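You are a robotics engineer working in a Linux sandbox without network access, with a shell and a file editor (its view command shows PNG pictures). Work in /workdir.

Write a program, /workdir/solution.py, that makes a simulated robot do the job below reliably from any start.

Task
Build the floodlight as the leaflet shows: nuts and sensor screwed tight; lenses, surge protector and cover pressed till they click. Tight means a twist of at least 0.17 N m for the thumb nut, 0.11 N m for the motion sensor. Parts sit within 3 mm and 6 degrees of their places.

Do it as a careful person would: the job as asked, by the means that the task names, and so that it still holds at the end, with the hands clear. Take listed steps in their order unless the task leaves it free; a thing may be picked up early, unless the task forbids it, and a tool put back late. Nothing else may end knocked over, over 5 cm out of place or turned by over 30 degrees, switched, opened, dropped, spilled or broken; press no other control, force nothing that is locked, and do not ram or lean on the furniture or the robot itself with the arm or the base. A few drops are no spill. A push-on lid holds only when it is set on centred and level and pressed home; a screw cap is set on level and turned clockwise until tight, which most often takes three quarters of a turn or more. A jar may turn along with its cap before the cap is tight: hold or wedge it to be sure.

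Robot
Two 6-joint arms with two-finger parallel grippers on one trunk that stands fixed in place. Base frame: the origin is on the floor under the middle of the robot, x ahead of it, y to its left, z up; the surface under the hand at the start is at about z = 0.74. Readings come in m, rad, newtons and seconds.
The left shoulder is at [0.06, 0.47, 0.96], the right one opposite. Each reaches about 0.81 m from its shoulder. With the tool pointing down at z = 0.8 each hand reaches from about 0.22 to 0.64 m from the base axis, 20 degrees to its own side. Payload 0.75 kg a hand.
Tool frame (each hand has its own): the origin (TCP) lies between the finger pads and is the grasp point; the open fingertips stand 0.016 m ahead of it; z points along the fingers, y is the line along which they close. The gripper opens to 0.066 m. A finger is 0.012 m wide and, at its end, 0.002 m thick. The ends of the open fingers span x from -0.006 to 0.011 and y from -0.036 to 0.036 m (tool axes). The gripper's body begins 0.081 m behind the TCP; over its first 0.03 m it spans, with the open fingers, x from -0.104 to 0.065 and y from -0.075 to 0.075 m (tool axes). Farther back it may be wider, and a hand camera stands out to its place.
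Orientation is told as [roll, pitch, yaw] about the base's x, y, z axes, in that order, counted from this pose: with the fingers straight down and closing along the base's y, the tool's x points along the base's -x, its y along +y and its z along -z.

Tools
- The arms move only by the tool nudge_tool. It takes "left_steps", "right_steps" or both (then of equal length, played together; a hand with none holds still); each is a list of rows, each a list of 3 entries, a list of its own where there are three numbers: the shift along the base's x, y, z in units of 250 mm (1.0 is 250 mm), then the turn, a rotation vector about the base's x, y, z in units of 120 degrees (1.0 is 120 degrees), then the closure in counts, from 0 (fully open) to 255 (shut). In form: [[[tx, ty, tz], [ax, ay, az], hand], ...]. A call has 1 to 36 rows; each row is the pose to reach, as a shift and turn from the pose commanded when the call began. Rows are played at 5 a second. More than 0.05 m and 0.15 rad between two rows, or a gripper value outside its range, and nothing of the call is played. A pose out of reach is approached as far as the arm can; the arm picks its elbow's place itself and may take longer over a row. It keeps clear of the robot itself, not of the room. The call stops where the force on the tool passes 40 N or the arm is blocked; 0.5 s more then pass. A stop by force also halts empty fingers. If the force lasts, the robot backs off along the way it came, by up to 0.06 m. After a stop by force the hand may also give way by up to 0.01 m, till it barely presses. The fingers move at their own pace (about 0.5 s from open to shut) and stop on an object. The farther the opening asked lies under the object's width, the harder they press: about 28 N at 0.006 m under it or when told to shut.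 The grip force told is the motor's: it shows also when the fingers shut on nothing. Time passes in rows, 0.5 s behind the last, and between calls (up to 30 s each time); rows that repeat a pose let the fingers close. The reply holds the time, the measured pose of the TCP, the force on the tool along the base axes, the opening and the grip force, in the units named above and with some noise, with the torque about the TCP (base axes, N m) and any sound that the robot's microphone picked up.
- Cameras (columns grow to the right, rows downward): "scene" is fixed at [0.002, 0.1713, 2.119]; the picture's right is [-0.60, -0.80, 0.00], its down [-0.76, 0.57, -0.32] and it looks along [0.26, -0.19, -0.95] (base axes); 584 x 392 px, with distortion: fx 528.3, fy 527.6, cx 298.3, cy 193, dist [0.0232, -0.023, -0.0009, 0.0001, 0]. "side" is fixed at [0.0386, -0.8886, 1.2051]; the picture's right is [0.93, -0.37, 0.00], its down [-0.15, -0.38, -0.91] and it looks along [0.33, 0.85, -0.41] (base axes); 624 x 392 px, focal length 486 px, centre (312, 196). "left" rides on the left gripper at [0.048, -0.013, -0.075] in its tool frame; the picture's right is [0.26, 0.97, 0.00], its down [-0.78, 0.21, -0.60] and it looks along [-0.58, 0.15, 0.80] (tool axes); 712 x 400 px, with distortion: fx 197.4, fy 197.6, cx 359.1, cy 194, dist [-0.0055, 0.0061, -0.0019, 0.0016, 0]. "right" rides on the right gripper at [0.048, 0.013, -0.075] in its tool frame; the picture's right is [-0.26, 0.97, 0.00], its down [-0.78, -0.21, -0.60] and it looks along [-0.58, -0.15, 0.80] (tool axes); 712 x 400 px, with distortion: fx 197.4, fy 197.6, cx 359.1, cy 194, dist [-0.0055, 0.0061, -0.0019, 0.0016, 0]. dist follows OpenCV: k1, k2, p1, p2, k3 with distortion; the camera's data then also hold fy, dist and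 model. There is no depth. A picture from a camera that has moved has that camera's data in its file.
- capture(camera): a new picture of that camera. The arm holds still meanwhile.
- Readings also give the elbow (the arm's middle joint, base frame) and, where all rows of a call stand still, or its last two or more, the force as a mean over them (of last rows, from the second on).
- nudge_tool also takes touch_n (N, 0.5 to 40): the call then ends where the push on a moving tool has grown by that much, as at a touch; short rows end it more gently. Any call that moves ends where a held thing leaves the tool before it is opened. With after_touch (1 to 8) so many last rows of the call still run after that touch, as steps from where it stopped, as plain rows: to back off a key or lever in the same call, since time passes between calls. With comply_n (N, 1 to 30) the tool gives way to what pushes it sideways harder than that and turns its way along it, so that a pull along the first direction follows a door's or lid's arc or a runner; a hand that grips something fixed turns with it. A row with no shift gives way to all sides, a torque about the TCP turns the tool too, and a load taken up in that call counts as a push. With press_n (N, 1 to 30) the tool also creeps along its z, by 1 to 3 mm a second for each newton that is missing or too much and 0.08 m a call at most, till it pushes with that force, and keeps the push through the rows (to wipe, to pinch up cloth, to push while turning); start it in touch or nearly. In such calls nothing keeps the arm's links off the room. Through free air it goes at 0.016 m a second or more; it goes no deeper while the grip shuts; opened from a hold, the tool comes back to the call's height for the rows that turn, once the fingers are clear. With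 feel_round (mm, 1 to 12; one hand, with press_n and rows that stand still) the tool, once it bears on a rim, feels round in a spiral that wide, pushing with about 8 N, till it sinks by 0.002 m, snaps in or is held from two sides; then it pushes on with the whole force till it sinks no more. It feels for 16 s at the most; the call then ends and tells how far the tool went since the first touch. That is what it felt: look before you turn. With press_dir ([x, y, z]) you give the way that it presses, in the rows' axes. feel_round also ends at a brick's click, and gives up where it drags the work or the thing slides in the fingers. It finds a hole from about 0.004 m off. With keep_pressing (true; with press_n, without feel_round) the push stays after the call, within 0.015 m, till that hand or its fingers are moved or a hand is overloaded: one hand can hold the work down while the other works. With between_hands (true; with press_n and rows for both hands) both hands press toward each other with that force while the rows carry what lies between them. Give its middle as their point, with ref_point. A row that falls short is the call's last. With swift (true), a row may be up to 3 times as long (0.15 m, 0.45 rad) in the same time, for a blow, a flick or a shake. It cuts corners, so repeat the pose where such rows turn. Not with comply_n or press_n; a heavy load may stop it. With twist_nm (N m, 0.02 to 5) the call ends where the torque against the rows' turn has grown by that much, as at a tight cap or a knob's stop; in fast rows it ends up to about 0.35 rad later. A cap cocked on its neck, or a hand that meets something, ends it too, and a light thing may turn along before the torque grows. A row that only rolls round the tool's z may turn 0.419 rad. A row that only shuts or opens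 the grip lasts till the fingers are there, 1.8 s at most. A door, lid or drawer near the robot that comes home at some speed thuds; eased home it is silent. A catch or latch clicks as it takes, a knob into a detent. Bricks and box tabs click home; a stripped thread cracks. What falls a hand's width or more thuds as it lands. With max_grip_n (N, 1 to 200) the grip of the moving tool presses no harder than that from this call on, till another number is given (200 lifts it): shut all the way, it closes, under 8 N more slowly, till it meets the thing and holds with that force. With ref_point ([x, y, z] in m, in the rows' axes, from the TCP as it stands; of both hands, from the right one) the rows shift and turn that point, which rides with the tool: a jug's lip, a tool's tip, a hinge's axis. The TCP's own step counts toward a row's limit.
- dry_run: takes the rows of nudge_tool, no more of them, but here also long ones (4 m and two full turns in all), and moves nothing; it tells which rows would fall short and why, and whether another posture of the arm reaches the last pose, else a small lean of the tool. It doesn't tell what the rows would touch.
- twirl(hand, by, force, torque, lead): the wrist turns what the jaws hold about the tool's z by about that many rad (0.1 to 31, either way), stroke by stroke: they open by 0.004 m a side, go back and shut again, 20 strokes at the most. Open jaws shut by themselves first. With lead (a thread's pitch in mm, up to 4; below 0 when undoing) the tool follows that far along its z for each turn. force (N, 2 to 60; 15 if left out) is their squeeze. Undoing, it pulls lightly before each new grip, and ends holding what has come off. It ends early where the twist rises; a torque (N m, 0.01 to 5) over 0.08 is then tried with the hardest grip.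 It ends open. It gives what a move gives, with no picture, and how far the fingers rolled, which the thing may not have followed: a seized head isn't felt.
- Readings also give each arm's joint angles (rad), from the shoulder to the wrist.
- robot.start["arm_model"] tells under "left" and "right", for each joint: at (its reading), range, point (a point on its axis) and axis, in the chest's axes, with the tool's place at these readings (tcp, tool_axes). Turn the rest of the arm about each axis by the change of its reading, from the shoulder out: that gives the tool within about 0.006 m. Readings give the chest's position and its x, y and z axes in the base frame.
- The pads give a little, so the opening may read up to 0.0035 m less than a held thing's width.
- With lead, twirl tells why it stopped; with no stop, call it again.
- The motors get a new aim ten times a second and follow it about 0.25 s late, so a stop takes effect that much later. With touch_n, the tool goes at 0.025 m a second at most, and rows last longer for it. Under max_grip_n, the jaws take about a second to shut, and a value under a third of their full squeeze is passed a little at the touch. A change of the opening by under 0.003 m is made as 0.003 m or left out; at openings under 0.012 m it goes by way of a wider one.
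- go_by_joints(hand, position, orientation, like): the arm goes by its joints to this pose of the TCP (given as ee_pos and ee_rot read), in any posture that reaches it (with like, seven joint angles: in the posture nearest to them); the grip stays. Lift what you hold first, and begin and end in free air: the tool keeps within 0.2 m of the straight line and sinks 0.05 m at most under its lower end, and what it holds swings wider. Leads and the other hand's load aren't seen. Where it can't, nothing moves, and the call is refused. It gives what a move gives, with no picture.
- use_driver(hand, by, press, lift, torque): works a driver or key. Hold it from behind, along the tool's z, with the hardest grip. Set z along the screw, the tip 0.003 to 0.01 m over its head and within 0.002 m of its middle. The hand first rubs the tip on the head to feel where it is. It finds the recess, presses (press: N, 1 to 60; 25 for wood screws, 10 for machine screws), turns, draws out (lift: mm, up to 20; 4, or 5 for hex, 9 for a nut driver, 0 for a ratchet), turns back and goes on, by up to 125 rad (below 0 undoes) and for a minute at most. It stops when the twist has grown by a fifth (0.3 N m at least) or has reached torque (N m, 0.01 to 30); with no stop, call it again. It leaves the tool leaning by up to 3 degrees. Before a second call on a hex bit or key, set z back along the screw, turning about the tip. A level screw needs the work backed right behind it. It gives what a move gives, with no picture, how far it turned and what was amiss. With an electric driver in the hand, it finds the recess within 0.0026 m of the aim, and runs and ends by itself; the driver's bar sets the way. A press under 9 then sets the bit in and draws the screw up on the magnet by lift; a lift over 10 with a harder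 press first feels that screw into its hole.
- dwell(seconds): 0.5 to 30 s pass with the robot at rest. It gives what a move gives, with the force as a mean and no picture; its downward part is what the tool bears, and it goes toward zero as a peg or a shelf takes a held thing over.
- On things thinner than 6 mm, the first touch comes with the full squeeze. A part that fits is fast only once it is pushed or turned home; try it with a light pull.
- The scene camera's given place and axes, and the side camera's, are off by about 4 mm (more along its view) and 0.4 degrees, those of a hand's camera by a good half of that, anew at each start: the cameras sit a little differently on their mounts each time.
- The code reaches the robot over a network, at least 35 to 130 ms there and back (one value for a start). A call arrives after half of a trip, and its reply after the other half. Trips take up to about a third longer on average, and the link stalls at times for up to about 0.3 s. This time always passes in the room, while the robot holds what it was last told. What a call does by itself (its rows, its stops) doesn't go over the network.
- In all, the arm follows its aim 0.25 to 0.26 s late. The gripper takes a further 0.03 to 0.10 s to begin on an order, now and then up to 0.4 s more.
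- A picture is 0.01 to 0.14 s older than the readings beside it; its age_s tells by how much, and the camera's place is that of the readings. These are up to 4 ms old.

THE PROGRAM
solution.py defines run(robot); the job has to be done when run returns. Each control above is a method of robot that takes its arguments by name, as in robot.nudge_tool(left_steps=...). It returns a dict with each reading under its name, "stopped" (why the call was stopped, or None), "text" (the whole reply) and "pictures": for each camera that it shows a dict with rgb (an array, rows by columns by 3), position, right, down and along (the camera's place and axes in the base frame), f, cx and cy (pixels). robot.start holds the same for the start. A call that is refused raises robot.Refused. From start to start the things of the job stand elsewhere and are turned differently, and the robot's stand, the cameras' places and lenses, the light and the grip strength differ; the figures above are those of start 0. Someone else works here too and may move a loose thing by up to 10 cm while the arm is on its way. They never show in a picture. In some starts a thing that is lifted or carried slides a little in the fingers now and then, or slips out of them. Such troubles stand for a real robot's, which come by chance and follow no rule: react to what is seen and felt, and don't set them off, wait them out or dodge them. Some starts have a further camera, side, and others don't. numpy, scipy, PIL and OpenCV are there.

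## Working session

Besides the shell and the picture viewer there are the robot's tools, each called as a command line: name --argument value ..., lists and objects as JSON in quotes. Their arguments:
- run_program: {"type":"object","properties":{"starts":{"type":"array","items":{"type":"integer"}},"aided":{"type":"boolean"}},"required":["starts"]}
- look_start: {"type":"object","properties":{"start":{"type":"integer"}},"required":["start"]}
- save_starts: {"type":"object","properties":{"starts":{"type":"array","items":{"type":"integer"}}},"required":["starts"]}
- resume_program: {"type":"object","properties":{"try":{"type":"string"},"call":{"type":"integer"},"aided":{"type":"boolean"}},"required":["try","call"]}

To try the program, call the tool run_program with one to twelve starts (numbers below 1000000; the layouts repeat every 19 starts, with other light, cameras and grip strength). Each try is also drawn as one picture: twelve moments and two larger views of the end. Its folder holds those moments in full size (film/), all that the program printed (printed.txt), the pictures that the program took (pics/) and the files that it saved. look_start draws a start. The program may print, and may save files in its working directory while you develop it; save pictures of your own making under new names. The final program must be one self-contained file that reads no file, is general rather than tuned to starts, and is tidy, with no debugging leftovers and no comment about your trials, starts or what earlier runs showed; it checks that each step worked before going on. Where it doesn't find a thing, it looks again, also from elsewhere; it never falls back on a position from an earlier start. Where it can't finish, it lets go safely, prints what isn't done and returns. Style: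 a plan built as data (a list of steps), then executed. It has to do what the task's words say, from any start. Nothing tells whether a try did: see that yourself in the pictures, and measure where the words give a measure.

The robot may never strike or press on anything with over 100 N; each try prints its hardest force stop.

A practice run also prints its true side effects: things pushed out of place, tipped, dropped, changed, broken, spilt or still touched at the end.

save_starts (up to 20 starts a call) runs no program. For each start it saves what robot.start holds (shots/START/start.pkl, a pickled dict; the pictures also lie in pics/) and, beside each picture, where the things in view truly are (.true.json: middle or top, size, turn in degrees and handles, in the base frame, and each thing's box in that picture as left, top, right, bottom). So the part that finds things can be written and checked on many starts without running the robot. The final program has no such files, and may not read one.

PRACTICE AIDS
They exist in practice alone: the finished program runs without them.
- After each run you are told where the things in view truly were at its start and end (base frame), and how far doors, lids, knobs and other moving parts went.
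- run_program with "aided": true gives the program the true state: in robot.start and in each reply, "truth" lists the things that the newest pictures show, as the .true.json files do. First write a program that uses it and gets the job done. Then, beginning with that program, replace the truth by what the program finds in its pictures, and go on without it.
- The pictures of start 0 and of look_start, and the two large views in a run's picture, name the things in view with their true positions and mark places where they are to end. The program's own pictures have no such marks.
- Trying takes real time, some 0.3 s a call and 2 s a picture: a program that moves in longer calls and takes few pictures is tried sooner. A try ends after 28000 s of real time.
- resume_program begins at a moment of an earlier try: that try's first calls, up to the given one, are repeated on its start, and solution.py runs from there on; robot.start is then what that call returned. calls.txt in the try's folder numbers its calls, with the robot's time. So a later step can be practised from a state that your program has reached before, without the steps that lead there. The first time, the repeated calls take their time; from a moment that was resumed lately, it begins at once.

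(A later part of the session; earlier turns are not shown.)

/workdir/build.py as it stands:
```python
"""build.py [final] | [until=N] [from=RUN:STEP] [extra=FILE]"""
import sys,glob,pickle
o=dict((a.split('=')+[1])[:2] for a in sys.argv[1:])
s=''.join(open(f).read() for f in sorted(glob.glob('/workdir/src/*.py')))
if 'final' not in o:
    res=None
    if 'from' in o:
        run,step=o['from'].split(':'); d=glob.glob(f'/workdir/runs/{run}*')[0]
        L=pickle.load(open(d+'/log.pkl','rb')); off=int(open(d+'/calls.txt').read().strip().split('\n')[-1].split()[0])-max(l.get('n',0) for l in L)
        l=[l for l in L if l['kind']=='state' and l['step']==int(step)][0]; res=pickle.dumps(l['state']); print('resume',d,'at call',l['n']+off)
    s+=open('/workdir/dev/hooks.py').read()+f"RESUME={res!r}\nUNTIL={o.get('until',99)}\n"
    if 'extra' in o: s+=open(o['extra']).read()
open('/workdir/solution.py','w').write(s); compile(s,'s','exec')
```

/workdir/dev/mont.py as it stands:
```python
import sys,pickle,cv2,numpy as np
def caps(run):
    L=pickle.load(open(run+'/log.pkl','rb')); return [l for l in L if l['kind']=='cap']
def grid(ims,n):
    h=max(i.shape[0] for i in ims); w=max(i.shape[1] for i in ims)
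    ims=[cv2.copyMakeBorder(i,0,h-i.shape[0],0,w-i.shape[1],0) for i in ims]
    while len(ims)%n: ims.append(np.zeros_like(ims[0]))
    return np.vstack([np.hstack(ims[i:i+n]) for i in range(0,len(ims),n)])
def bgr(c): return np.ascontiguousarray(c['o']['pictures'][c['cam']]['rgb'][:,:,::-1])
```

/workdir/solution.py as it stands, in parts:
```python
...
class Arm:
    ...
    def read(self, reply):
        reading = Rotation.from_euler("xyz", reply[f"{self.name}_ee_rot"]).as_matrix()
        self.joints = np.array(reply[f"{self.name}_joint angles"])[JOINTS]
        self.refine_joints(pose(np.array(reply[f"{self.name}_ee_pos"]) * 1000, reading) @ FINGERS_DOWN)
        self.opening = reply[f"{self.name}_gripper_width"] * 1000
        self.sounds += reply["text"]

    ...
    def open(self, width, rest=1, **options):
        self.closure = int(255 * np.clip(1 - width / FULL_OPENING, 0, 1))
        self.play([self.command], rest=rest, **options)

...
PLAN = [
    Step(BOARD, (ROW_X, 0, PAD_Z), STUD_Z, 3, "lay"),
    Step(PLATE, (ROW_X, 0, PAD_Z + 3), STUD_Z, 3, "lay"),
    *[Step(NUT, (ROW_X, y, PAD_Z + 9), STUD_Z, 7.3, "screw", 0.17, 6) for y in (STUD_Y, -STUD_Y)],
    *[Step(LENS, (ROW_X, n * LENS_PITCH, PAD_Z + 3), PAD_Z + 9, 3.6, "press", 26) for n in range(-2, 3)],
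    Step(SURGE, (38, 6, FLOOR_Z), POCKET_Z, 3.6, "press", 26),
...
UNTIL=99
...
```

```bash
cd /workdir && cat src/d_arm.py
```

```text
# --------------------------------------------------------------------------------------------- arm

JOINTS = [0, 1, 3, 4, 5, 6]
STIFFNESS = np.array([43e3, 265e3, 227e3, 78e3, 37e3, 10.4e3])      # N mm for each radian
ERROR_SIZES = np.r_[np.array([1.5, 0.4, 0.4, 3.5, 3.5, 3.5]) * DEG,  # the joints' zeros
                    8, 8, 2.5,                                       # the arm's place
                    2.5, 2.5, 2.5, np.full(3, 0.3 * DEG)]            # the camera's mount
ROLL_RANGE = 155 * DEG
FULL_OPENING, FINGER_REACH, WRIST_LENGTH, WRIST_REACH = 66.1, 16.0, 200.0, 600.0


class Arm:
    """One arm with its camera. Poses are true ones, as far as the calibration knows them."""

    def __init__(self, robot, name):
        self.robot, self.name = robot, name
        model, chest = robot.start["arm_model"][name], np.array(robot.start["chest position"])
        self.zero = np.array(model["at"])[JOINTS]
        self.axes = unit(np.array(model["axis"])[JOINTS])
        self.pivots = (np.array(model["point"])[JOINTS] + chest) * 1000
        self.zero_tool = pose((model["tcp"] + chest) * 1000, rotation_vector(np.array(model["tool_axes"]).T))
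        self.mount = inverse(self.zero_tool) @ View(robot.start["pictures"][name]).pose
        self.errors, self.covariance = np.zeros(len(ERROR_SIZES)), np.diag(ERROR_SIZES ** 2)
        self.joints = self.zero     # as they are read
        self.aim = self.zero        # as they are meant to be
        self.command = self.zero    # as they are told to be: ahead of the aim by sag, friction and load
        self.load = np.zeros(6)
        self.opening, self.closure = FULL_OPENING, 0
        self.sounds = ""
        self.read(robot.start)

    # kinematics

    def forward(self, joints):
        """The tool's pose and its Jacobian for these joint angles."""
        frame, axes, pivots = np.eye(4), [], []
        for axis, pivot, angle in zip(self.axes, self.pivots, joints - self.zero):
            axes.append(frame[:3, :3] @ axis)
            pivots.append(carry(frame, pivot))
            turn = cv2.Rodrigues(axis * angle)[0]
            frame = frame @ pose(pivot - turn @ pivot, turn)
        tool = frame @ self.zero_tool
        return tool, np.c_[np.cross(axes, tool[:3, 3] - pivots), axes].T

    def tool_at(self, joints, errors):
        return pose(errors[6:9]) @ self.forward(joints + errors[:6])[0]

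    def camera_at(self, errors):
        return self.tool_at(self.joints, errors) @ self.mount @ untwist(errors[9:])

    @property
    def tool(self):
        return self.tool_at(self.joints, self.errors)

    def stretch(self, tool):
        """The way from the shoulder to the wrist."""
        return carry(tool, (0, 0, -WRIST_LENGTH)) - self.pivots[1] - self.errors[6:9]

    def roll(self, tool):
        """How far the hand is turned from its middle position, anticlockwise as seen from above."""
        x, y, _ = self.stretch(tool)
        return wrapped(heading(tool @ FINGERS_DOWN) - np.arctan2(y, x))

    def within_reach(self, tool):
        """That pose, leaned towards the shoulder as far as the wrist needs it."""
        for _ in range(120):
            way = self.stretch(tool)
            if np.linalg.norm(way) < WRIST_REACH:
                break
            tool = pose(tool[:3, 3], cv2.Rodrigues(unit(np.cross(way, UP)) * DEG / 2)[0] @ tool[:3, :3])
        return tool

    def solve(self, goal):
        """The joint readings at which the tool has that pose."""
        joints = self.zero.copy()
        (x, y, _), (start_x, start_y, _) = self.stretch(goal), self.stretch(self.zero_tool)
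        joints[0] += self.axes[0, 2] * wrapped(np.arctan2(y, x) - np.arctan2(start_y, start_x))
        joints[5] += self.axes[5, 2] * (self.roll(goal) - self.roll(self.zero_tool))
        for _ in range(50):
            tool, jacobian = self.forward(joints)
            miss = difference(pose(-self.errors[6:9]) @ goal, tool)
            if np.abs(miss).max() < 1e-5:
                return joints - self.errors[:6]
            step = np.linalg.lstsq(jacobian, miss, rcond=None)[0]
            joints += step / max(1, 3 * np.abs(step).max())
        raise Trouble(f"the {self.name} arm doesn't reach {goal[:3, 3].round()}")

    # senses

    def read(self, reply):
        reading = Rotation.from_euler("xyz", reply[f"{self.name}_ee_rot"]).as_matrix()
        self.joints = np.array(reply[f"{self.name}_joint angles"])[JOINTS]
        self.refine_joints(pose(np.array(reply[f"{self.name}_ee_pos"]) * 1000, reading) @ FINGERS_DOWN)
        self.opening = reply[f"{self.name}_gripper_width"] * 1000
        self.sounds += reply["text"]

    def heard_click(self):
        return "snap" in self.sounds or "click" in self.sounds

    def refine_joints(self, reading):
        """The tool's pose is read more finely than the joints are."""
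        weights = np.array([10, 10, 10, 3000, 3000, 3000])
        tool, jacobian = self.forward(self.joints)
        slopes, miss = jacobian * weights[:, None], difference(reading, tool) * weights
        self.joints = self.joints + np.linalg.solve(slopes.T @ slopes + 2e5 * np.eye(6), slopes.T @ miss)

    def look(self):
        view = View(self.robot.capture(camera=self.name)["pictures"][self.name])
        self.refine_joints(view.pose @ inverse(self.mount))
        view.pose, view.foreground = self.camera_at(self.errors), [(finger_shape(self.opening), self.tool)]
        return view

    def sighting(self, seen, frame, errors):
        """The twist between a sighting and the pose that these errors foretell, with its slopes."""
        def miss(trial):
            return twist(inverse(self.camera_at(trial) @ seen) @ frame)

        here = miss(errors)
        return here, np.array([(miss(errors + d) - here) / d.sum() for d in np.diag(ERROR_SIZES / 100)]).T

    def doubt(self, view, frame):
        """The covariance of the place where something at that pose appears."""
        slopes = self.sighting(inverse(view.pose) @ frame, frame, self.errors)[1]
        return slopes @ self.covariance @ slopes.T

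    def calibrate(self, view, fit, frame):
        """Learns the arm's errors from the fit of something that truly is at that pose."""
        seen, before = inverse(view.pose) @ fit.pose, self.errors
        self.covariance[6:9, 6:9] += np.diag([0.4, 0.4, 0.2]) ** 2
        noise = fit.covariance + spread(0.15, 0.15, 0.2, 0.12, 0.12, 0.08)
        for _ in range(3):
            miss, slopes = self.sighting(seen, frame, self.errors)
            gain = self.covariance @ slopes.T @ np.linalg.inv(slopes @ self.covariance @ slopes.T + noise)
            self.errors = before - gain @ (miss + slopes @ (before - self.errors))
        self.covariance = self.covariance - gain @ slopes @ self.covariance
        view.pose, view.foreground = self.camera_at(self.errors), [(finger_shape(self.opening), self.tool)]

    # motion

    def lead(self, joints, change):
        """How far the commands have to be ahead of the joints at the end of such a change."""
        load = 0.3 + 0.7 * np.linalg.norm(self.stretch(self.forward(joints)[0])[:2]) / WRIST_REACH
        sag, friction = np.array([[0, 3 + 17 * load, 10, 0, 0, 0], [1.5, 15 * load, 6, 0, 0, 0]]) / 1000
        return friction * np.clip(change * 1000, -1, 1) - sag

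    def anchor(self):
        """Makes the commanded pose known again; rows only count from it."""
        self.aim, self.command = self.joints, self.joints + self.lead(self.joints, np.zeros(6))
        tool = self.forward(self.command)[0] @ FINGERS_DOWN
        self.read(self.robot.go_by_joints(hand=self.name, position=(tool[:3, 3] / 1000).tolist(),
                                          orientation=Rotation.from_matrix(tool[:3, :3]).as_euler("xyz").tolist()))

    def play(self, commands, step=45.0, turn=0.125, rest=0, **options):
        """Leads the commanded pose along straight lines through these joint angles."""
        origin, rows = self.forward(self.command)[0], []
        for first, second in zip([self.command, *commands], commands):
            start, middle, end = (self.forward(joints)[0] for joints in (first, (first + second) / 2, second))
            angle = np.linalg.norm(difference(middle, start)[3:]) + np.linalg.norm(difference(end, middle)[3:])
            count = int(max(np.linalg.norm(end[:3, 3] - start[:3, 3]) / step, angle / turn)) + 1
            for share in np.arange(1, count + 1) / count:
                tool = self.forward(first + share * (second - first))[0]
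                tool[:3, 3] = start[:3, 3] + share * (end[:3, 3] - start[:3, 3])
                change = difference(tool, origin)
                rows.append([(change[:3] / 250).tolist(), (change[3:] / (120 * DEG)).tolist(), self.closure])
        rows += rows[-1:] * rest
        if len(rows) > 36 and len(commands) > 1:
            self.play(commands[:len(commands) // 2], step, turn, **options)
            return self.play(commands[len(commands) // 2:], step, turn, rest, **options)
        reply = self.robot.nudge_tool(**{f"{self.name}_steps": rows}, **options)
        self.read(reply)
        self.command = commands[-1]
        if reply["stopped"] or "out of reach" in reply["text"]:
            self.aim = self.command = self.joints
            raise Trouble(f"the {self.name} arm has stopped: {reply['stopped'] or 'out of reach'}")

    def move(self, *goals, **options):
        """Goes through free air along straight lines."""
        commands = []
        for goal in goals:
            before, self.aim = self.aim, self.solve(self.within_reach(goal))
            commands.append(self.aim + self.lead(self.aim, self.aim - before))
        self.load = np.zeros(6)
        self.play(commands, **options)

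    def travel(self, goal, height):
        """Goes to a pose with the tool at least that high on its way across."""
        self.move(*[raised(tool, height - tool[2, 3]) for tool in (self.tool, goal) if tool[2, 3] < height - 3],
                  goal, rest=1)

    def miss(self, goal, point):
        """The way that a point of the tool's frame still has to go: x, y, z and the turn about z."""
        return difference(goal @ pose(point), self.tool @ pose(point))[[0, 1, 2, 5]]

    def steer(self, goal, point, gain=0.7, slack=0.0, step=6.0, force=0.0):
        """One small step of that point: the shoulder sets its height, the wrist all else."""
        jacobian = self.forward(self.joints + self.errors[:6])[1]
        jacobian[:3] += np.cross(jacobian[3:].T, self.tool[:3, :3] @ point).T
        slopes, miss = jacobian[[0, 1, 2, 5]], self.miss(goal, point)
        way = np.clip(miss * (gain, gain, abs(miss[2]) > slack, gain), -step, step)
        swing = np.linalg.solve(slopes[:, [1, 3, 4, 5]], way)[0] * (way[2] != 0)
        change = np.eye(6)[1] * (self.joints[1] + swing - self.aim[1])
        aside = slopes[[0, 1, 3]]
        change[3:] = np.linalg.solve(aside[:, 3:], way[[0, 1, 3]] - aside[:, 1] * (change[1] + gain * (swing - change[1])))
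        lead = self.command - self.aim - self.load
        self.aim, self.load = self.aim + change, -force * jacobian[2] / STIFFNESS
        lead[1] = self.lead(self.aim, np.sign(force or -way[2]))[1]
        self.play([self.aim + lead + self.load], step=8, rest=int(force > 5))
        return self.miss(goal, point)

    def bear(self, force):
        """Stays where it is and pushes down with that force."""
        self.steer(self.tool, (0, 0, 0), gain=0, slack=1, force=force)

    def settle(self, goal, point, aside, upright, tries=7):
        """Steers till the point is within these distances."""
        miss = self.miss(goal, point)
        for _ in range(tries):
            if max(np.linalg.norm(miss[:2]), abs(miss[3]) * 80) < aside and abs(miss[2]) < upright:
                break
            miss = self.steer(goal, point, slack=upright, step=8)

    def spin(self, angle):
        """Rolls the hand anticlockwise; gives the clockwise twist, in newton metres, with which it ends."""
        change = np.eye(6)[5] * angle * np.sign(self.axes[5, 2])
        self.aim = self.aim + change
        self.play([self.command + change], turn=0.4, rest=1)
        return (self.joints - self.command)[5] * np.sign(self.axes[5, 2]) * STIFFNESS[5] / 1000

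    def open(self, width, rest=1, **options):
        self.closure = int(255 * np.clip(1 - width / FULL_OPENING, 0, 1))
        self.play([self.command], rest=rest, **options)
```

```bash
cd /workdir && cat src/g_job.py
```

```text
# --------------------------------------------------------------------------------------------- job

CARRY_HEIGHT = TABLE + 75
LEANS = np.array([0, 5, -5, 10, -10, 15, -15, 22, -22, 30, -30]) * DEG


def grasp(kind, lean):
    """The tool's pose in the frame of the part that it holds."""
    contact = level(0, 0, kind.tips + 4 + 5 * abs(lean), np.pi / 2) @ pose(turn=(0, lean, 0))
    return contact @ FINGERS_DOWN @ pose((0, 0, 4 - FINGER_REACH))


def hand_points(opening):
    """Points on the outside of the fingers and on the gripper's body, in the tool's frame."""
    fingers = [(x, side * (opening / 2 + 3 + 0.37 * back), FINGER_REACH - back)
               for back in (0, 8, 16, 30, 50) for x in (-6 - back / 10, 2, 11 + back / 4) for side in (-1, 1)]
    housing = [(65, 18, -85), (57, 18, -81), (24, 75, -81), (-24, 75, -81), (26, 59, -55), (-26, 59, -55),
               (-60, 30, -95), (-104, 30, -100), (-104, 30, -140), (80, 40, -130), (24, 75, -110), (-24, 75, -110)]
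    return np.array(fingers + [(x, side * y, z) for x, y, z in housing for side in (-1, 1)])


def platform_distance(points):
    """How far these points keep off the platform that the arms stand on."""
    return np.maximum(points[..., 0] - 178, points[..., 2] - 845).min(-1)


@dataclass
class Approach:
    """A way for a hand to be at a part."""
    cost: float
    arm: Arm
    lean: float
    frame: np.ndarray   # the part's pose, turned to suit the hand


def route(starts, ends):
    """The cost and the two approaches of the best grasp that takes a part from one pose to another."""
    return min(((start.cost + end.cost, start, end) for start, end in zip(starts, ends)), key=lambda way: way[0])


class Job:
    """What is known of the table, and the skills that work on it."""

    def __init__(self, robot):
        self.robot = robot
        self.arms = [Arm(robot, "left"), Arm(robot, "right")]
        self.arm = None
        self.body = self.leaflet = self.relayed = None
        self.loose, self.done = [], []
        self.held = None    # the part in the fingers, with its pose in the tool's frame

    def use(self, arm):
        """Only one arm is over the table at a time."""
        if self.arm not in (arm, None):
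            self.park(self.arm)
        self.arm = arm

    def park(self, arm):
        side = np.sign(arm.pivots[1, 1])
        arm.travel(level(300, 600 * side, TABLE + 270, 0.4 * side) @ FINGERS_DOWN, TABLE + 170)

    def landmark(self):
        """The body with what has been built on it."""
        return MAT_SHAPE + BODY_SHAPE + [solid.moved(*step.seat) for step in self.done for solid in step.kind.shape]

    def sight_body(self, view):
        scene = [(self.held.kind.shape, self.arm.tool @ self.held.pose)] if self.held else []
        doubt = self.arm.doubt(view, self.body.pose) + spread(1.2, 1.2, 1, 0.3, 0.3, 0.4)
        return view.fit(self.landmark(), self.body.pose, doubt, scene)

    def calibrate(self, arm):
        """Looks at the body in several postures."""
        self.use(arm)
        side, seen = np.sign(arm.pivots[1, 1]), 0
        for x, y, z, yaw, lean in ((-70, 60, 150, -30, 0), (-20, 60, 95, -100, 0), (20, 50, 90, -165, 0),
                                   (-50, 70, 85, -50, -28), (-60, 20, 85, 25, 0)):
            goal = level(x, y * side, z, yaw * side * DEG) @ pose(turn=(0, lean * DEG, 0)) @ FINGERS_DOWN
            arm.move(self.body.pose @ goal, rest=2)
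            view = arm.look()
            fit = self.sight_body(view)
            if fit.score > 0.55:
                arm.calibrate(view, fit, self.body.pose)
                seen += 1
        if seen < 3:
            raise Trouble(f"the {arm.name} hand doesn't see the body")

    def obstacles(self):
        built = [Thing(step.kind, self.body.pose @ level(*step.seat)) for step in self.done]
        return [self.body, *built, *self.loose]

    def approaches(self, arm, thing, frame, gap):
        """For each lean, the best way for that arm to be at a part with its fingers that far off it."""
        kind, hand = thing.kind, hand_points(thing.kind.size[0] + 2 * gap)
        ways = [Approach(np.inf, arm, lean, frame) for lean in LEANS]
        upright = raised(level(*frame[:3, 3]) @ FINGERS_DOWN, 30)
        if np.linalg.norm(arm.stretch(upright)) > WRIST_REACH + 105:
            return ways
        upright = arm.within_reach(upright)
        as_read = arm.forward(arm.solve(upright))[0] @ inverse(upright)
        others = [other for other in self.obstacles() if other is not thing and other.distance(frame[None, :3, 3]) > 3]
        frames = [frame @ level(0, 0, 0, 2 * np.pi * n / kind.turns) for n in range(kind.turns)]
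        for way in ways:
            tools = np.array(frames) @ grasp(kind, way.lean)
            points = np.array([carry(tool, hand) for tool in tools])
            room = np.min([other.distance(points) for other in others] + [self.leaflet.distance(points) / 2 - 4], (0, 2))
            rolls = np.array([arm.roll(tool) for tool in tools])
            stretch = np.linalg.norm([arm.stretch(tool) for tool in tools], axis=1)
            costs = (abs(way.lean) / (5 * DEG) + rolls ** 2 + np.maximum(10 - room, 0) ** 2 / 5
                     + 2 * (stretch / WRIST_REACH) ** 6 + np.maximum(stretch - WRIST_REACH + 12, 0) / 3)
            costs[(stretch > WRIST_REACH + 15) | (np.abs(rolls) > ROLL_RANGE) | (platform_distance(points) < 4)
                  | (platform_distance(carry(as_read, points)) < 7)] = np.inf
            way.cost, way.frame = costs.min(), frames[costs.argmin()]
        return ways

    def ways(self, thing, frame, gap):
        return [way for arm in self.arms for way in self.approaches(arm, thing, frame, gap)]

    def free_spots(self, thing):
        """Clear places on the table between the arms, the best first."""
        kind = thing.kind
        outline = np.array(list(itertools.product((-0.5, 0, 0.5), np.linspace(-0.5, 0.5, 9), (0,)))) * kind.size
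        yaws = (0,) if kind.turns == ROUND else np.arange(4) * np.pi / 2 / kind.turns
        spots = [level(x, y, TABLE, yaw) for x in range(240, 420, 12) for y in range(-156, 157, 12) for yaw in yaws]
        points = np.array([carry(spot, outline) for spot in spots])
        room = np.min([other.distance(points) for other in self.obstacles() if other is not thing]
                      + [4 * Thing(MAT, self.body.pose).distance(points), points[..., 0] - 190], (0, 2))
        far = np.array([max(np.linalg.norm(spot[:2, 3] - arm.pivots[1, :2]) for arm in self.arms) for spot in spots])
        costs = np.maximum(far - 560, 0) + 4 * np.maximum(40 - room, 0) + np.maximum(275 - points[..., 0].mean(1), 0)
        chosen = []
        for index in np.argsort(costs + far / 10):
            spot = spots[index]
            if room[index] > 14 and len(chosen) < 10 and all(np.abs(twist(spot) - twist(other)) @ (1, 1, 0, 0, 0, 40) > 30
                                                             for other in chosen):
                chosen.append(spot)
        return chosen

    def find(self, kind, frame, reach, turn):
        view = self.arm.look()
        fit = view.fit(kind.shape, frame, spread(reach, reach, 1, 0.3, 0.3, turn if kind.turns < ROUND else 0.01))
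        if fit.score < 0.5:
            raise Trouble(f"the {kind.name} isn't where it was seen")
        return level(*fit.pose[:3, 3], heading(fit.pose))

    def pick(self, thing, approach):
        arm, kind, hold = approach.arm, thing.kind, grasp(thing.kind, approach.lean)
        width, length, height = kind.size
        self.use(arm)
        arm.closure = 0
        arm.travel(raised(approach.frame @ hold @ pose((length / 8, 0, 0)), 50 + length / 4), CARRY_HEIGHT + 25)
        frame = self.find(kind, approach.frame, 9, 7)
        arm.closure = int(255 * max(0, 1 - (width + 13) / FULL_OPENING))
        arm.move(raised(frame @ hold, height - kind.tips + 9), step=25, rest=1)
        frame = self.find(kind, level(*frame[:2, 3], approach.frame[2, 3], heading(frame)), 1.5, 1)
        arm.move(raised(frame @ hold, 3), step=7)
        arm.settle(frame @ hold, (0, 0, 12), 0.8, 1.8)
        arm.open(0, rest=2, max_grip_n=200)
        self.loose.remove(thing)
        self.held = Thing(kind, inverse(arm.tool) @ frame)
        self.check_grip()
        x, _, z = self.held.pose[:3, 3]
        self.held.pose = pose((x, 0, z), inverse(hold)[:3, :3])

    def check_grip(self):
        if not -5 < self.arm.opening - self.held.kind.size[0] < 2:
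            raise Trouble(f"the {self.held.kind.name} isn't in the fingers")

    def sight_part(self, view):
        """Sees how the part sits in the fingers."""
        kind, tool = self.held.kind, self.arm.tool
        doubt = spread(0.4, 1.5, 1.0, *((2.5, 0.5, 0.5) if kind.turns < ROUND else (0.3, 0.3, 0.01)))
        fit = view.fit(kind.shape, tool @ self.held.pose, doubt, [(self.landmark(), self.body.pose)])
        if fit.score > 0.5:
            self.held.pose = inverse(tool) @ fit.pose
        return fit.score > 0.5

    def bring(self, frame):
        goal = frame @ inverse(self.held.pose)
        self.arm.travel(goal, CARRY_HEIGHT + goal[2, 3] - frame[2, 3])
        self.check_grip()

    def part(self):
        return self.arm.tool @ self.held.pose

    def holding(self, frame):
        """The tool's pose that has the part at that pose, and the part's place in the tool's frame."""
        return frame @ inverse(self.held.pose), self.held.pose[:3, 3]

    def release(self):
        self.arm.open(self.held.kind.size[0] + 7, rest=2)
        self.arm.move(raised(self.arm.tool, self.held.kind.size[2] + 15), step=12)
        self.held = None

    def put_down(self, frame):
        self.bring(raised(frame, 14))
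        self.lower(frame)
        self.loose.append(Thing(self.held.kind, frame))
        self.release()

    def fetch(self, step):
        """Takes up a part in a grasp that suits its seat, by way of the table if one grasp won't do."""
        for _ in range(3):
            thing = self.relayed or min((thing for thing in self.loose if thing.kind is step.kind), key=lambda t: t.pose[1, 3])
            starts, ends = self.ways(thing, thing.pose, 6), self.ways(thing, self.body.pose @ level(*step.seat), 3)
            for way in ends:
                way.cost += 100 * (abs(way.lean) > STEEPEST_LEAN[step.fastening])
            cost, start, end = route(starts, ends)
            last = True
            for spot in self.free_spots(thing) if cost > RELAY_COST else ():
                ways = self.ways(thing, spot, 6)
                first_leg = route(starts, ways)
                total = RELAY_COST + first_leg[0] / 2 + route(ways, ends)[0]
                if total < cost:
                    cost, start, end, last = total, *first_leg[1:], False
            if cost > 100:
                break
            self.pick(thing, start)
            self.relayed = None
            if last:
                self.seat = end.frame
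                return
            self.put_down(end.frame)
            self.relayed = self.loose[-1]
        raise Trouble(f"no hand can take the {step.kind.name} to its seat")

    def sight_seat(self, view):
        """Sees where the seat is now; the body may have slid."""
        fit = self.sight_body(view)
        if fit.score < 0.55:
            raise Trouble("the body isn't seen")
        local = inverse(self.body.pose) @ self.seat
        self.seat = fit.pose @ level(*self.step.seat, np.round(heading(local) / (15 * DEG)) * 15 * DEG)
        self.body.pose = level(*fit.pose[:2, 3], TABLE, heading(fit.pose))

    def sight(self):
        view = self.arm.look()
        self.sight_seat(view)
        if not self.sight_part(view):
            raise Trouble(f"the {self.held.kind.name} isn't seen in the fingers")

    def lower(self, frame):
        """Lowers the part till it rests; gives the height that is left."""
        height, stalls = np.inf, 0
        while height > 0.3 and stalls < 2:
            miss = self.arm.steer(*self.holding(frame), gain=0, step=5, force=1 + 3 * stalls)
            stalls, height = (stalls + 1) * (height + miss[2] < 0.6), -miss[2]
        return height

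    def insert(self, step):
        depth = step.entry - step.seat[2]
        self.bring(raised(self.seat, depth + 24))
        self.sight()
        self.arm.move(self.holding(raised(self.seat, depth + 11))[0], step=6)
        for x, y in PROBES:
            self.sight()
            aim = level(x, y, 0) @ self.seat
            self.arm.settle(*self.holding(raised(aim, depth + 5)), 0.5, 2.5)
            self.arm.steer(*self.holding(raised(aim, depth)), step=9, force=1)
            if self.lower(aim) < step.left:
                return
            self.arm.move(self.holding(raised(self.seat, depth + 10))[0], step=10)
        raise Trouble(f"the {step.kind.name} doesn't go in")

    def lay(self, step):
        self.arm.bear(0)
        self.release()

    def push(self, step):
        for force in (12, 18, 24):
            if self.arm.heard_click():
                break
            self.arm.bear(force)
        self.arm.bear(0)
        return self.arm.heard_click()

    def press(self, step):
        home = self.push(step)
        self.release()
        if not home:
            arm, tip = self.arm, (2, 0, FINGER_REACH)
            arm.open(0, rest=2)
            top = pose(carry(self.seat, (0, 0, step.kind.size[2])), arm.tool[:3, :3]) @ inverse(pose(tip))
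            arm.move(raised(top, 9), step=10)
            arm.settle(raised(top, 4), tip, 1, 2.5)
            arm.steer(top, tip, force=3)
            self.push(step)
            arm.move(raised(top, 25))

    def regrip(self, kind):
        """Lets go of a part on its thread, winds the wrist back and takes it again."""
        arm, hold = self.arm, raised(grasp(kind, 0), 2)

        def centre(aside):
            arm.settle(level(*self.seat[:3, 3], heading(arm.tool @ inverse(hold))) @ hold, (0, 0, 10), aside, 3)

        arm.open(kind.size[0] + 16)
        centre(2.5)
        arm.spin(ROLL_RANGE - arm.roll(arm.tool))
        self.held.pose = inverse(arm.tool) @ raised(self.seat, 3)
        self.sight_seat(arm.look())
        centre(1.0)
        arm.bear(0)
        arm.open(0)
        self.check_grip()

    def screw(self, step):
        arm, turned, torques = self.arm, 0.0, [0.0]
        arm.bear(0)
        while np.mean(torques[-3:]) < 1.55 * step.amount and sum(t > step.amount for t in torques[-12:]) < 9:
            if arm.roll(arm.tool) < 0.1 - ROLL_RANGE:
                self.regrip(step.kind)
            free = step.turns * 2 * np.pi - 0.8 - turned
            angle = 0.06 if torques[-1] > 0.07 else max(free, 0.2)
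            angle = min(angle, arm.roll(arm.tool) + ROLL_RANGE)
            torques.append(arm.spin(-angle) - 0.06)
            turned += angle
            say('turn', turned, CUR['grip'], 'tq', torques[-1], 'e', ((arm.joints - arm.command) * 1000).round(), CUR['T'], twist(inverse(self.seat) @ self.part())[:3], true_of(step.kind, self.seat))
        arm.spin(0.03)
        self.release()

    def inspect(self, step):
        view = self.arm.look()
        self.sight_seat(view)
        doubt = spread(1, 1, 2, 2, 2, 1 if step.kind.turns < ROUND else 0.01)
        fit = view.fit(step.kind.shape, self.seat, doubt, [(self.landmark(), self.body.pose)])

    def carry_out(self, step):
        self.step = step
        self.fetch(step)
        self.arm.sounds = ""
        self.insert(step)
        getattr(self, step.fastening)(step)
        self.inspect(step)
        self.done.append(step)


STEEPEST_LEAN = {"screw": 0, "press": 16 * DEG, "lay": 23 * DEG}
RELAY_COST = 14
PROBES = [(0, 0), (0, 0), (1, 0), (0, 1), (-1, 0), (0, -1)]
MAT = Kind("mat", MAT_SHAPE, (200, 320, 3), 0, 2)
BODY = Kind("body", BODY_SHAPE, (150, 270, 27), 0, 1)
LEAFLET = Kind("leaflet", [], (600, 430, 120), 0, 1)


def run(robot):
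    job = Job(robot)
    for arm in job.arms:
        arm.anchor()
        job.park(arm)
    job.survey()
    for arm in job.arms[::-1]:
        job.calibrate(arm)
    for step in PLAN:
        job.carry_out(step)
    job.use(None)
```

```bash
cd /workdir && cat dev/hooks.py dev/lib.py lg && cat layouts.txt | head -60 && ls runs shots | head -100
```

```text
# ---- DEV HOOKS
import pickle, traceback, time as _time
np.set_printoptions(suppress=True, linewidth=200, precision=2)
LOG=[]; TXT=[]; CUR={'calls':0,'truth':[],'clock':0}
def say(*a): TXT.append('%4d %6.1f '%(CUR['calls'],CUR['clock'])+' '.join(('%.2f'%x if isinstance(x,float) else str(x)) for x in a))
SIX=np.array([1,1,1,57.3,57.3,57.3])
class Spy:
    def __init__(s,robot): s.r=robot; s.start=robot.start; s.Refused=robot.Refused
    def __getattr__(s,name):
        def call(**kw):
            o=getattr(s.r,name)(**kw); CUR['calls']+=1; CUR['clock']=o.get('clock',CUR['clock']); CUR['truth']=o.get('truth',CUR['truth'])
            LOG.append(dict(kind='call',name=name,kw=kw,n=CUR['calls'],o=dict(o,pictures={k:dict(v) for k,v in o['pictures'].items()})))
            extra=[l for l in o['text'].split('\n') if not l.startswith(('clock','left_','right_','chest','left joints','right joints'))]
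            if name!='capture':
                n=kw.get('hand') or ('left' if 'left_steps' in kw else 'right'); CUR['F']=np.array(o.get(n+'_mean force',o[n+'_contact_force'])); CUR['T']=o[n+'_torque']; CUR['grip']=o[n+'_grip_force']
                if extra or o['stopped']: say('  TEXT',name,o['stopped'],extra)
            return o
        return call
def true_pose(t): return level(t['centre'][0]*1000,t['centre'][1]*1000,t['foot_top_z'][0]*1000,(t['yaw']+90)*DEG)
def true_of(kind,near):
    c=[t for t in CUR['truth'] if t['name'].endswith(kind.name)]
    if not c: return None
    t=min(c,key=lambda t:apart(true_pose(t),near)); return np.r_[true_pose(t)[:3,3]-near[:3,3],t['tilt'],t['yaw']].round(1)
def wrap(cls,name,after=None,before=None):
    if not hasattr(cls,name): return
    f=getattr(cls,name)
    def g(self,*a,**k):
        if before: before(self,*a,**k)
        r=f(self,*a,**k)
        if after: after(self,r,*a,**k)
        return r
    setattr(cls,name,g)
def _name(shape): return next((k for k,v in globals().items() if v is shape and k.endswith('_SHAPE')),'body')
def _fit(v,r,shape,frame,cov,scene=(),**k):
    j=CUR['job']
    say('  fit',_name(shape),float(r.score),twist(inverse(frame)@r.pose)*SIX)
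    LOG.append(dict(kind='fit',n=CUR['calls'],shape=_name(shape),frame=frame,cov=cov,pose=r.pose,score=r.score,cam=v.pose,done=[PLAN.index(s) for s in j.done],scene=[(_name(s),p) for s,p in scene],tool=j.arm and j.arm.tool,opening=j.arm and j.arm.opening,body=j.body and j.body.pose))
wrap(View,'fit',_fit)
def _play(a,r,commands,*x,**k): LOG.append(dict(kind='play',n=CUR['calls'],arm=a.name,cmd=commands,q=a.joints.copy(),tool=a.tool))
wrap(Arm,'play',_play)
def _mj(a,r,*g,**k): say('    mv',a.name[0],a.tool[:3,3].round(),'miss',(difference(a.tool,g[-1])*SIX).round(1),'e',((a.joints-a.command)*1000).round().astype(int))
wrap(Arm,'move',_mj)
def _steer(a,r,goal,point,*x,**k):
    j=CUR['job']; say('    st',k.get('force',''),(-r*[1,1,1,57]).round(1),'e',((a.joints-a.command)*1000).round().astype(int),'F',CUR['F'].round().astype(int),*(['z %.1f'%(j.part()[2,3]-TABLE),'true',true_of(j.held.kind,j.part())] if j.held else []))
wrap(Arm,'steer',_steer)
wrap(Arm,'open',lambda a,r,*x,**k: say('    open',x,a.opening,CUR['grip']))
wrap(Job,'calibrate',lambda j,r,a: say('CAL',a.name,a.errors[:6]/DEG,a.errors[6:9],a.mount[:3,:3]@a.errors[9:12],np.sqrt(np.diag(a.covariance))[6:12]))
wrap(Job,'find',lambda j,r,kind,*a,**k: say('  found',r[:3,3],'true',true_of(kind,r)))
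wrap(Job,'sight_part',lambda j,r,v,*a: say('  held',j.held.pose[:3,3],'part',twist(inverse(j.body.pose)@j.part())*SIX,'true',true_of(j.held.kind,j.part())))
wrap(Job,'pick',None,lambda j,t,a: say(' PICK',t.kind.name,t.pose[:3,3].round(),a.arm.name,'lean',a.lean/DEG,'yaw',heading(a.frame)/DEG+90,'cost',a.cost))
wrap(Job,'put_down',None,lambda j,f,*a: say(' PUT',f[:3,3]))
def _state(j): return dict(body=j.body.pose,leaflet=j.leaflet.pose,loose=[(t.kind.name,t.pose) for t in j.loose],done=[PLAN.index(s) for s in j.done],arm=j.arm and j.arms.index(j.arm),arms=[{k:(v.copy() if hasattr(v,'copy') else v) for k,v in vars(a).items() if k not in('robot','sounds')} for a in j.arms])
def _step0(j,s): say('STEP',PLAN.index(s),s.kind.name); LOG.append(dict(kind='state',n=CUR['calls'],step=PLAN.index(s),state=_state(j)))
wrap(Job,'carry_out',lambda j,r,s: say('DONE',s.kind.name,'true',true_of(s.kind,j.body.pose@level(*s.seat))),_step0)
wrap(Job,'__init__',None,lambda j,r: CUR.update(job=j))
wrap(Trouble,'__init__',None,lambda t,*a: say('TROUBLE',*a))
KINDS_=[BOARD,PLATE,NUT,LENS,SURGE,DRIVER,COVER,SENSOR]
def true_survey(j):
    T={}
    for t in j.robot.start['truth']+j.robot.capture(camera='scene')['truth']: T[t['name'],tuple(np.round(t['centre'],2))]=t
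    j.loose=[]; j.leaflet=Thing(LEAFLET,level(2000,0,0))
    for t in T.values():
        if t['name']=='floodlight body': j.body=Thing(BODY,true_pose(t)@level(0,-9,-3))
        if t['name']=='leaflet': j.leaflet=Thing(LEAFLET,true_pose(t)@level(-97,0,0)@pose(turn=(0,-63.2*DEG,0))@level(0,0,-120))
        j.loose+=[Thing(k,true_pose(t)) for k in KINDS_ if t['name'].endswith(k.name)]
if not hasattr(Job,'survey'): Job.survey=true_survey
_run=run
def _resume(robot):
    S=pickle.loads(RESUME); j=Job.__new__(Job); CUR['job']=j; j.robot=robot; j.arms=[]
    for d in S['arms']:
        a=Arm.__new__(Arm); vars(a).update(d); a.robot=robot; a.sounds=''; a.load=np.zeros(6); j.arms.append(a)
    j.arm=None if S['arm'] is None else j.arms[S['arm']]; j.body=Thing(BODY,S['body']); j.leaflet=Thing(LEAFLET,S['leaflet']); j.held=j.relayed=None
    j.loose=[Thing(next(k for k in KINDS_ if k.name==n),p) for n,p in S['loose']]; j.done=[PLAN[i] for i in S['done']]
    for s in PLAN[len(j.done):]: j.carry_out(s)
    j.use(None)
def run(robot):
    LOG.clear(); TXT.clear(); CUR.update(calls=0,truth=[],clock=0); del PLAN[UNTIL:]
    LOG.append(dict(kind='start',o=dict(robot.start,pictures={k:dict(v) for k,v in robot.start['pictures'].items()})))
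    try: (_resume if RESUME else _run)(Spy(robot))
    except Exception: say(traceback.format_exc()); print(traceback.format_exc()[-600:])
    finally:
        pickle.dump(LOG,open('log.pkl','wb')); open('log.txt','w').write('\n'.join(TXT)+'\n'); print('calls',CUR['calls'],'clock',CUR['clock'])
import glob,sys,pickle,json,os
sys.path.insert(0,'/workdir/dev')
for _f in sorted(glob.glob('/workdir/src/*.py')): exec(compile(open(_f).read(),_f,'exec'),globals())
from mont import grid,caps
np.set_printoptions(suppress=True,linewidth=200,precision=2)
def draw(view,items,scene=(),sc=2,crop=None,gamma=.8):
    im=cv2.resize((255*(view.rgb/255)**gamma).astype(np.uint8)[:,:,::-1],None,fx=sc,fy=sc,interpolation=cv2.INTER_CUBIC)
    for i,(sh,fr) in enumerate(items):
        e=view.edges(sh,fr,[x for j,x in enumerate(items) if j!=i]+list(scene))
        if not len(e.points): continue
        off,st=view.measure(e,2)
        for (x,y),r,s in zip(e.pixels,off,st): cv2.circle(im,(int((x+.5)*sc),int((y+.5)*sc)),1,(0,255,0) if abs(r)<.8 and s>4 else (0,0,255),-1)
    if crop is not None:
        x,y,w,h=crop; x=int(np.clip(x-w/2,0,view.rgb.shape[1]-w)); y=int(np.clip(y-h/2,0,view.rgb.shape[0]-h)); im=im[int(y*sc):int((y+h)*sc),int(x*sc):int((x+w)*sc)]
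    return np.ascontiguousarray(im[::-1,::-1])
def start(s): return pickle.load(open(f'/workdir/shots/{s}/start.pkl','rb'))
def truth(s):
    seen={}
    for f in glob.glob(f'/workdir/shots/{s}/pics/*.true.json'):
        for t in json.load(open(f))['things']: seen[t['name'],tuple(t['centre'])]=t
    return list(seen.values())
def nominal_mount(n):
    s=1 if n=='left' else -1
    return pose((47.7,-12.6*s,-75.15),rotation_vector(np.array([[.2562*s,.9666,0],[-.7755,.2056*s,-.5969],[-.577,.1529*s,.8023]]).T))
#!/bin/bash
# lg RUN [from-step] [to-step] [grep -v pattern]
sed -e 's/  */ /g' -e 's/\[ /[/g' runs/$1*/log.txt | awk -v a="STEP ${2} " -v b="STEP ${3:-99} " -v all="$2" 'all==""||index($0,a){p=1} index($0,b){exit} p' | grep -Ev "${4:- mv }" | cut -c1-330
START 0 ['scene', 'right', 'left', 'side'] [0.3498, 0.039, 0.9569] [0.3386, -0.2445, 1.0761] [-0.0, 0.0, 0.9599] [('scene', (392, 584, 3), 528.3), ('right', (400, 712, 3), 197.4), ('left', (400, 712, 3), 197.4), ('side', (392, 624, 3), 486.4)]
    diode board [0.392, 0.252, 0.757] [0.2, 0.044, 0.003] 0.0 0 siscrile
    floodlight body [0.422, -0.001, 0.766] [0.268, 0.15, 0.047] -90.0 0 siscrile
    frosted lens [0.253, -0.408, 0.749] [0.024, 0.024, 0.018] 67.0 0 siscrile
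    frosted lens [0.257, -0.066, 0.749] [0.024, 0.024, 0.018] 4.0 0 siscrile
    frosted lens [0.288, 0.159, 0.749] [0.024, 0.024, 0.018] 27.0 0 siscrile
    frosted lens [0.382, -0.37, 0.749] [0.024, 0.024, 0.018] 159.0 0 siscrile
    frosted lens [0.431, -0.465, 0.749] [0.024, 0.024, 0.018] -112.0 0 siscrile
    gear cover [0.347, -0.283, 0.755] [0.121, 0.048, 0.03] 158.0 0 siscrile
    lamp driver [0.348, -0.447, 0.751] [0.07, 0.036, 0.022] 45.0 0 siscrile
    leaflet [0.712, 0.074, 0.873] [0.42, 0.193, 0.265] -91.0 0 siscrile
    lens plate [0.392, 0.328, 0.759] [0.2, 0.04, 0.006] 0.0 0 siscrile
    motion sensor [0.638, -0.2, 0.755] [0.032, 0.032, 0.029] 79.0 0 siscrile
    surge protector [0.591, -0.383, 0.752] [0.024, 0.024, 0.024] -111.0 0 siscrile
    thumb nut [0.241, 0.001, 0.746] [0.025, 0.025, 0.013] -111.0 0 siscrile
    thumb nut [0.553, 0.067, 0.746] [0.025, 0.025, 0.013] -136.0 0 siscrile
START 1 ['scene', 'right', 'left', 'side'] [0.3647, 0.2024, 1.0343] [0.3253, -0.1348, 1.0069] [0.0, 0.0001, 0.96] [('scene', (392, 584, 3), 528.3), ('right', (400, 712, 3), 197.4), ('left', (400, 712, 3), 197.4), ('side', (392, 624, 3), 538.5)]
    diode board [0.392, 0.352, 0.757] [0.2, 0.044, 0.003] 0.0 0 siscrile
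    floodlight body [0.422, 0.099, 0.766] [0.268, 0.15, 0.047] -90.0 0 siscrile
    frosted lens [0.263, 0.047, 0.749] [0.024, 0.024, 0.018] -90.0 0 siscrile
    frosted lens [0.292, -0.111, 0.749] [0.024, 0.024, 0.018] 100.0 0 siscrile
    frosted lens [0.343, -0.116, 0.749] [0.024, 0.024, 0.018] -175.0 0 siscrile
    frosted lens [0.383, -0.274, 0.749] [0.024, 0.024, 0.018] -174.0 0 siscrile
    frosted lens [0.614, -0.136, 0.749] [0.024, 0.024, 0.018] 103.0 0 siscrile
    gear cover [0.476, -0.184, 0.755] [0.121, 0.048, 0.03] -113.0 0 siscrile
    lamp driver [0.456, -0.37, 0.751] [0.07, 0.036, 0.022] 161.0 0 siscrile
    lens plate [0.392, 0.428, 0.759] [0.2, 0.04, 0.006] 0.0 0 siscrile
    motion sensor [0.234, -0.08, 0.755] [0.032, 0.032, 0.029] 114.0 0 siscrile
    surge protector [0.383, -0.381, 0.752] [0.024, 0.024, 0.024] -43.0 0 siscrile
    thumb nut [0.26, 0.1, 0.746] [0.025, 0.025, 0.013] 97.0 0 siscrile
    thumb nut [0.571, 0.079, 0.746] [0.025, 0.025, 0.013] -22.0 0 siscrile
START 2 ['scene', 'right', 'left', 'side'] [0.3615, 0.2095, 1.0238] [0.3351, -0.1095, 1.0179] [0.0001, 0.0, 0.9599] [('scene', (392, 584, 3), 422.9), ('right', (400, 712, 3), 197.4), ('left', (400, 712, 3), 197.4), ('side', (392, 624, 3), 538.5)]
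    diode board [0.395, 0.357, 0.757] [0.2, 0.044, 0.003] 0.0 0 siscrile
    floodlight body [0.422, 0.099, 0.766] [0.268, 0.15, 0.047] -90.0 0 siscrile
    frosted lens [0.239, 0.133, 0.749] [0.024, 0.024, 0.018] -146.0 0 siscrile
    frosted lens [0.266, 0.074, 0.749] [0.024, 0.024, 0.018] -7.0 0 siscrile
    frosted lens [0.274, -0.153, 0.749] [0.024, 0.024, 0.018] -96.0 0 siscrile
    frosted lens [0.407, -0.189, 0.749] [0.024, 0.024, 0.018] -26.0 0 siscrile
    frosted lens [0.524, -0.135, 0.749] [0.024, 0.024, 0.018] 159.0 0 siscrile
    gear cover [0.608, -0.235, 0.755] [0.121, 0.048, 0.03] -95.0 0 siscrile
    lamp driver [0.435, -0.123, 0.751] [0.07, 0.036, 0.022] -19.0 0 siscrile
    leaflet [0.703, 0.143, 0.873] [0.42, 0.193, 0.265] -95.0 0 siscrile
    lens plate [0.392, 0.428, 0.759] [0.2, 0.04, 0.006] 0.0 0 siscrile
    motion sensor [0.35, -0.174, 0.755] [0.032, 0.032, 0.029] -38.0 0 siscrile
    surge protector [0.383, -0.298, 0.752] [0.024, 0.024, 0.024] 173.0 0 siscrile
    thumb nut [0.225, -0.084, 0.746] [0.025, 0.025, 0.013] -168.0 0 siscrile
    thumb nut [0.274, -0.043, 0.746] [0.025, 0.025, 0.013] -2.0 0 siscrile
START 3 ['scene', 'right', 'left', 'side'] [0.2777, 0.0794, 1.0792] [0.3675, -0.1974, 1.0399] [-0.0, -0.0001, 0.9602] [('scene', (392, 584, 3), 528.3), ('right', (400, 712, 3), 197.4), ('left', (400, 712, 3), 197.4), ('side', (392, 624, 3), 538.5)]
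    diode board [0.392, 0.252, 0.757] [0.2, 0.044, 0.003] 0.0 0 siscrile
    floodlight body [0.422, -0.001, 0.766] [0.268, 0.15, 0.047] -90.0 0 siscrile
    frosted lens [0.244, -0.069, 0.749] [0.024, 0.024, 0.018] -103.0 0 siscrile
    frosted lens [0.29, 0.024, 0.749] [0.024, 0.024, 0.018] -33.0 0 siscrile
    frosted lens [0.303, -0.239, 0.749] [0.024, 0.024, 0.018] 100.0 0 siscrile
    frosted lens [0.309, 0.085, 0.749] [0.024, 0.024, 0.018] 141.0 0 siscrile
    frosted lens [0.313, -0.427, 0.749] [0.024, 0.024, 0.018] -40.0 0 siscrile
    gear cover [0.602, -0.333, 0.755] [0.121, 0.048, 0.03] 70.0 0 siscrile
    lamp driver [0.423, -0.269, 0.751] [0.07, 0.036, 0.022] -42.0 0 siscrile
    lens plate [0.392, 0.328, 0.759] [0.2, 0.04, 0.006] 0.0 0 siscrile
    motion sensor [0.619, -0.183, 0.755] [0.032, 0.032, 0.029] 61.0 0 siscrile
    surge protector [0.298, -0.366, 0.752] [0.024, 0.024, 0.024] 135.0 0 siscrile
runs:
002_start0
003_start0
004_start0
005_start0
008_start0
009_start0
010_start0
011_start0
012_start0
013_start0
014_start0
015_start0
016_start0
017_start0
018_start0
019_start0
020_start0
021_start0

shots:
0
1
10
11
12
13
14
15
16
17
18
19
2
20
21
22
23
24
25
26
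27
28
29
3
30
31
32
33
34
35
36
37
38
39
4
40
41
42
43
44
45
46
47
48
49
5
50
51
52
53
54
55
56
57
58
6
7
8
9
```

View /workdir/start0/pics/000_scene.png

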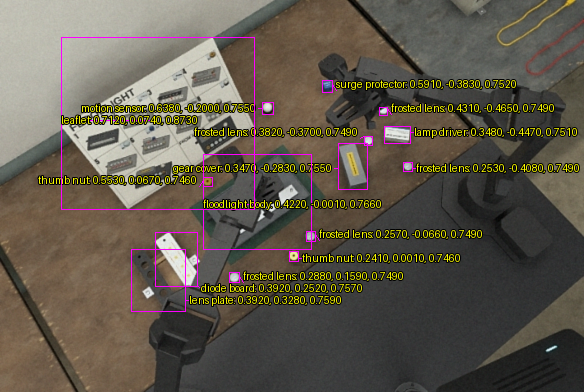

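```bash
cd /workdir && python - <<'E'
import re
s=open('build.py').read()
s=s.replace("""UNTIL={o.get('until',99)}\\n\"""","""UNTIL={o.get('until',99)}\\nONLY=[{o.get('only','')}]\\n\"""")
open('build.py','w').write(s)
s=open('dev/hooks.py').read()
s=s.replace("del PLAN[UNTIL:]\n","del PLAN[UNTIL:]\n    if ONLY and len(PLAN)==13: PLAN[:]=[PLAN[i] for i in ONLY]\n")
open('dev/hooks.py','w').write(s)
E
python build.py only=12 && tail -3 solution.py && cat runs/020_start0/printed.txt && ls runs/020_start0
```

```text
RESUME=None
UNTIL=99
ONLY=[12]
e if RESUME else _run)(Spy(robot))
         ~~~~~~~~~~~~~~~~~~~~~~~~~~~~~^^^^^^^^^^^^
  File "solution.py", line 1125, in _resume
    for s in PLAN[len(j.done):]: j.carry_out(s)
                                 ~~~~~~~~~~~^^^
  File "solution.py", line 1080, in g
    r=f(self,*a,**k)
  File "solution.py", line 1027, in carry_out
    self.inspect(step)
    ~~~~~~~~~~~~^^^^^^
  File "solution.py", line 1017, in inspect
    self.sight_seat(view)
    ~~~~~~~~~~~~~~~^^^^^^
  File "solution.py", line 924, in sight_seat
    raise Trouble("the body isn't seen")
<run_path>.Trouble: the body isn't seen

calls 59 clock 754.8
calls.txt
film
film.png
log.pkl
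log.txt
pics
printed.txt
solution.py
```

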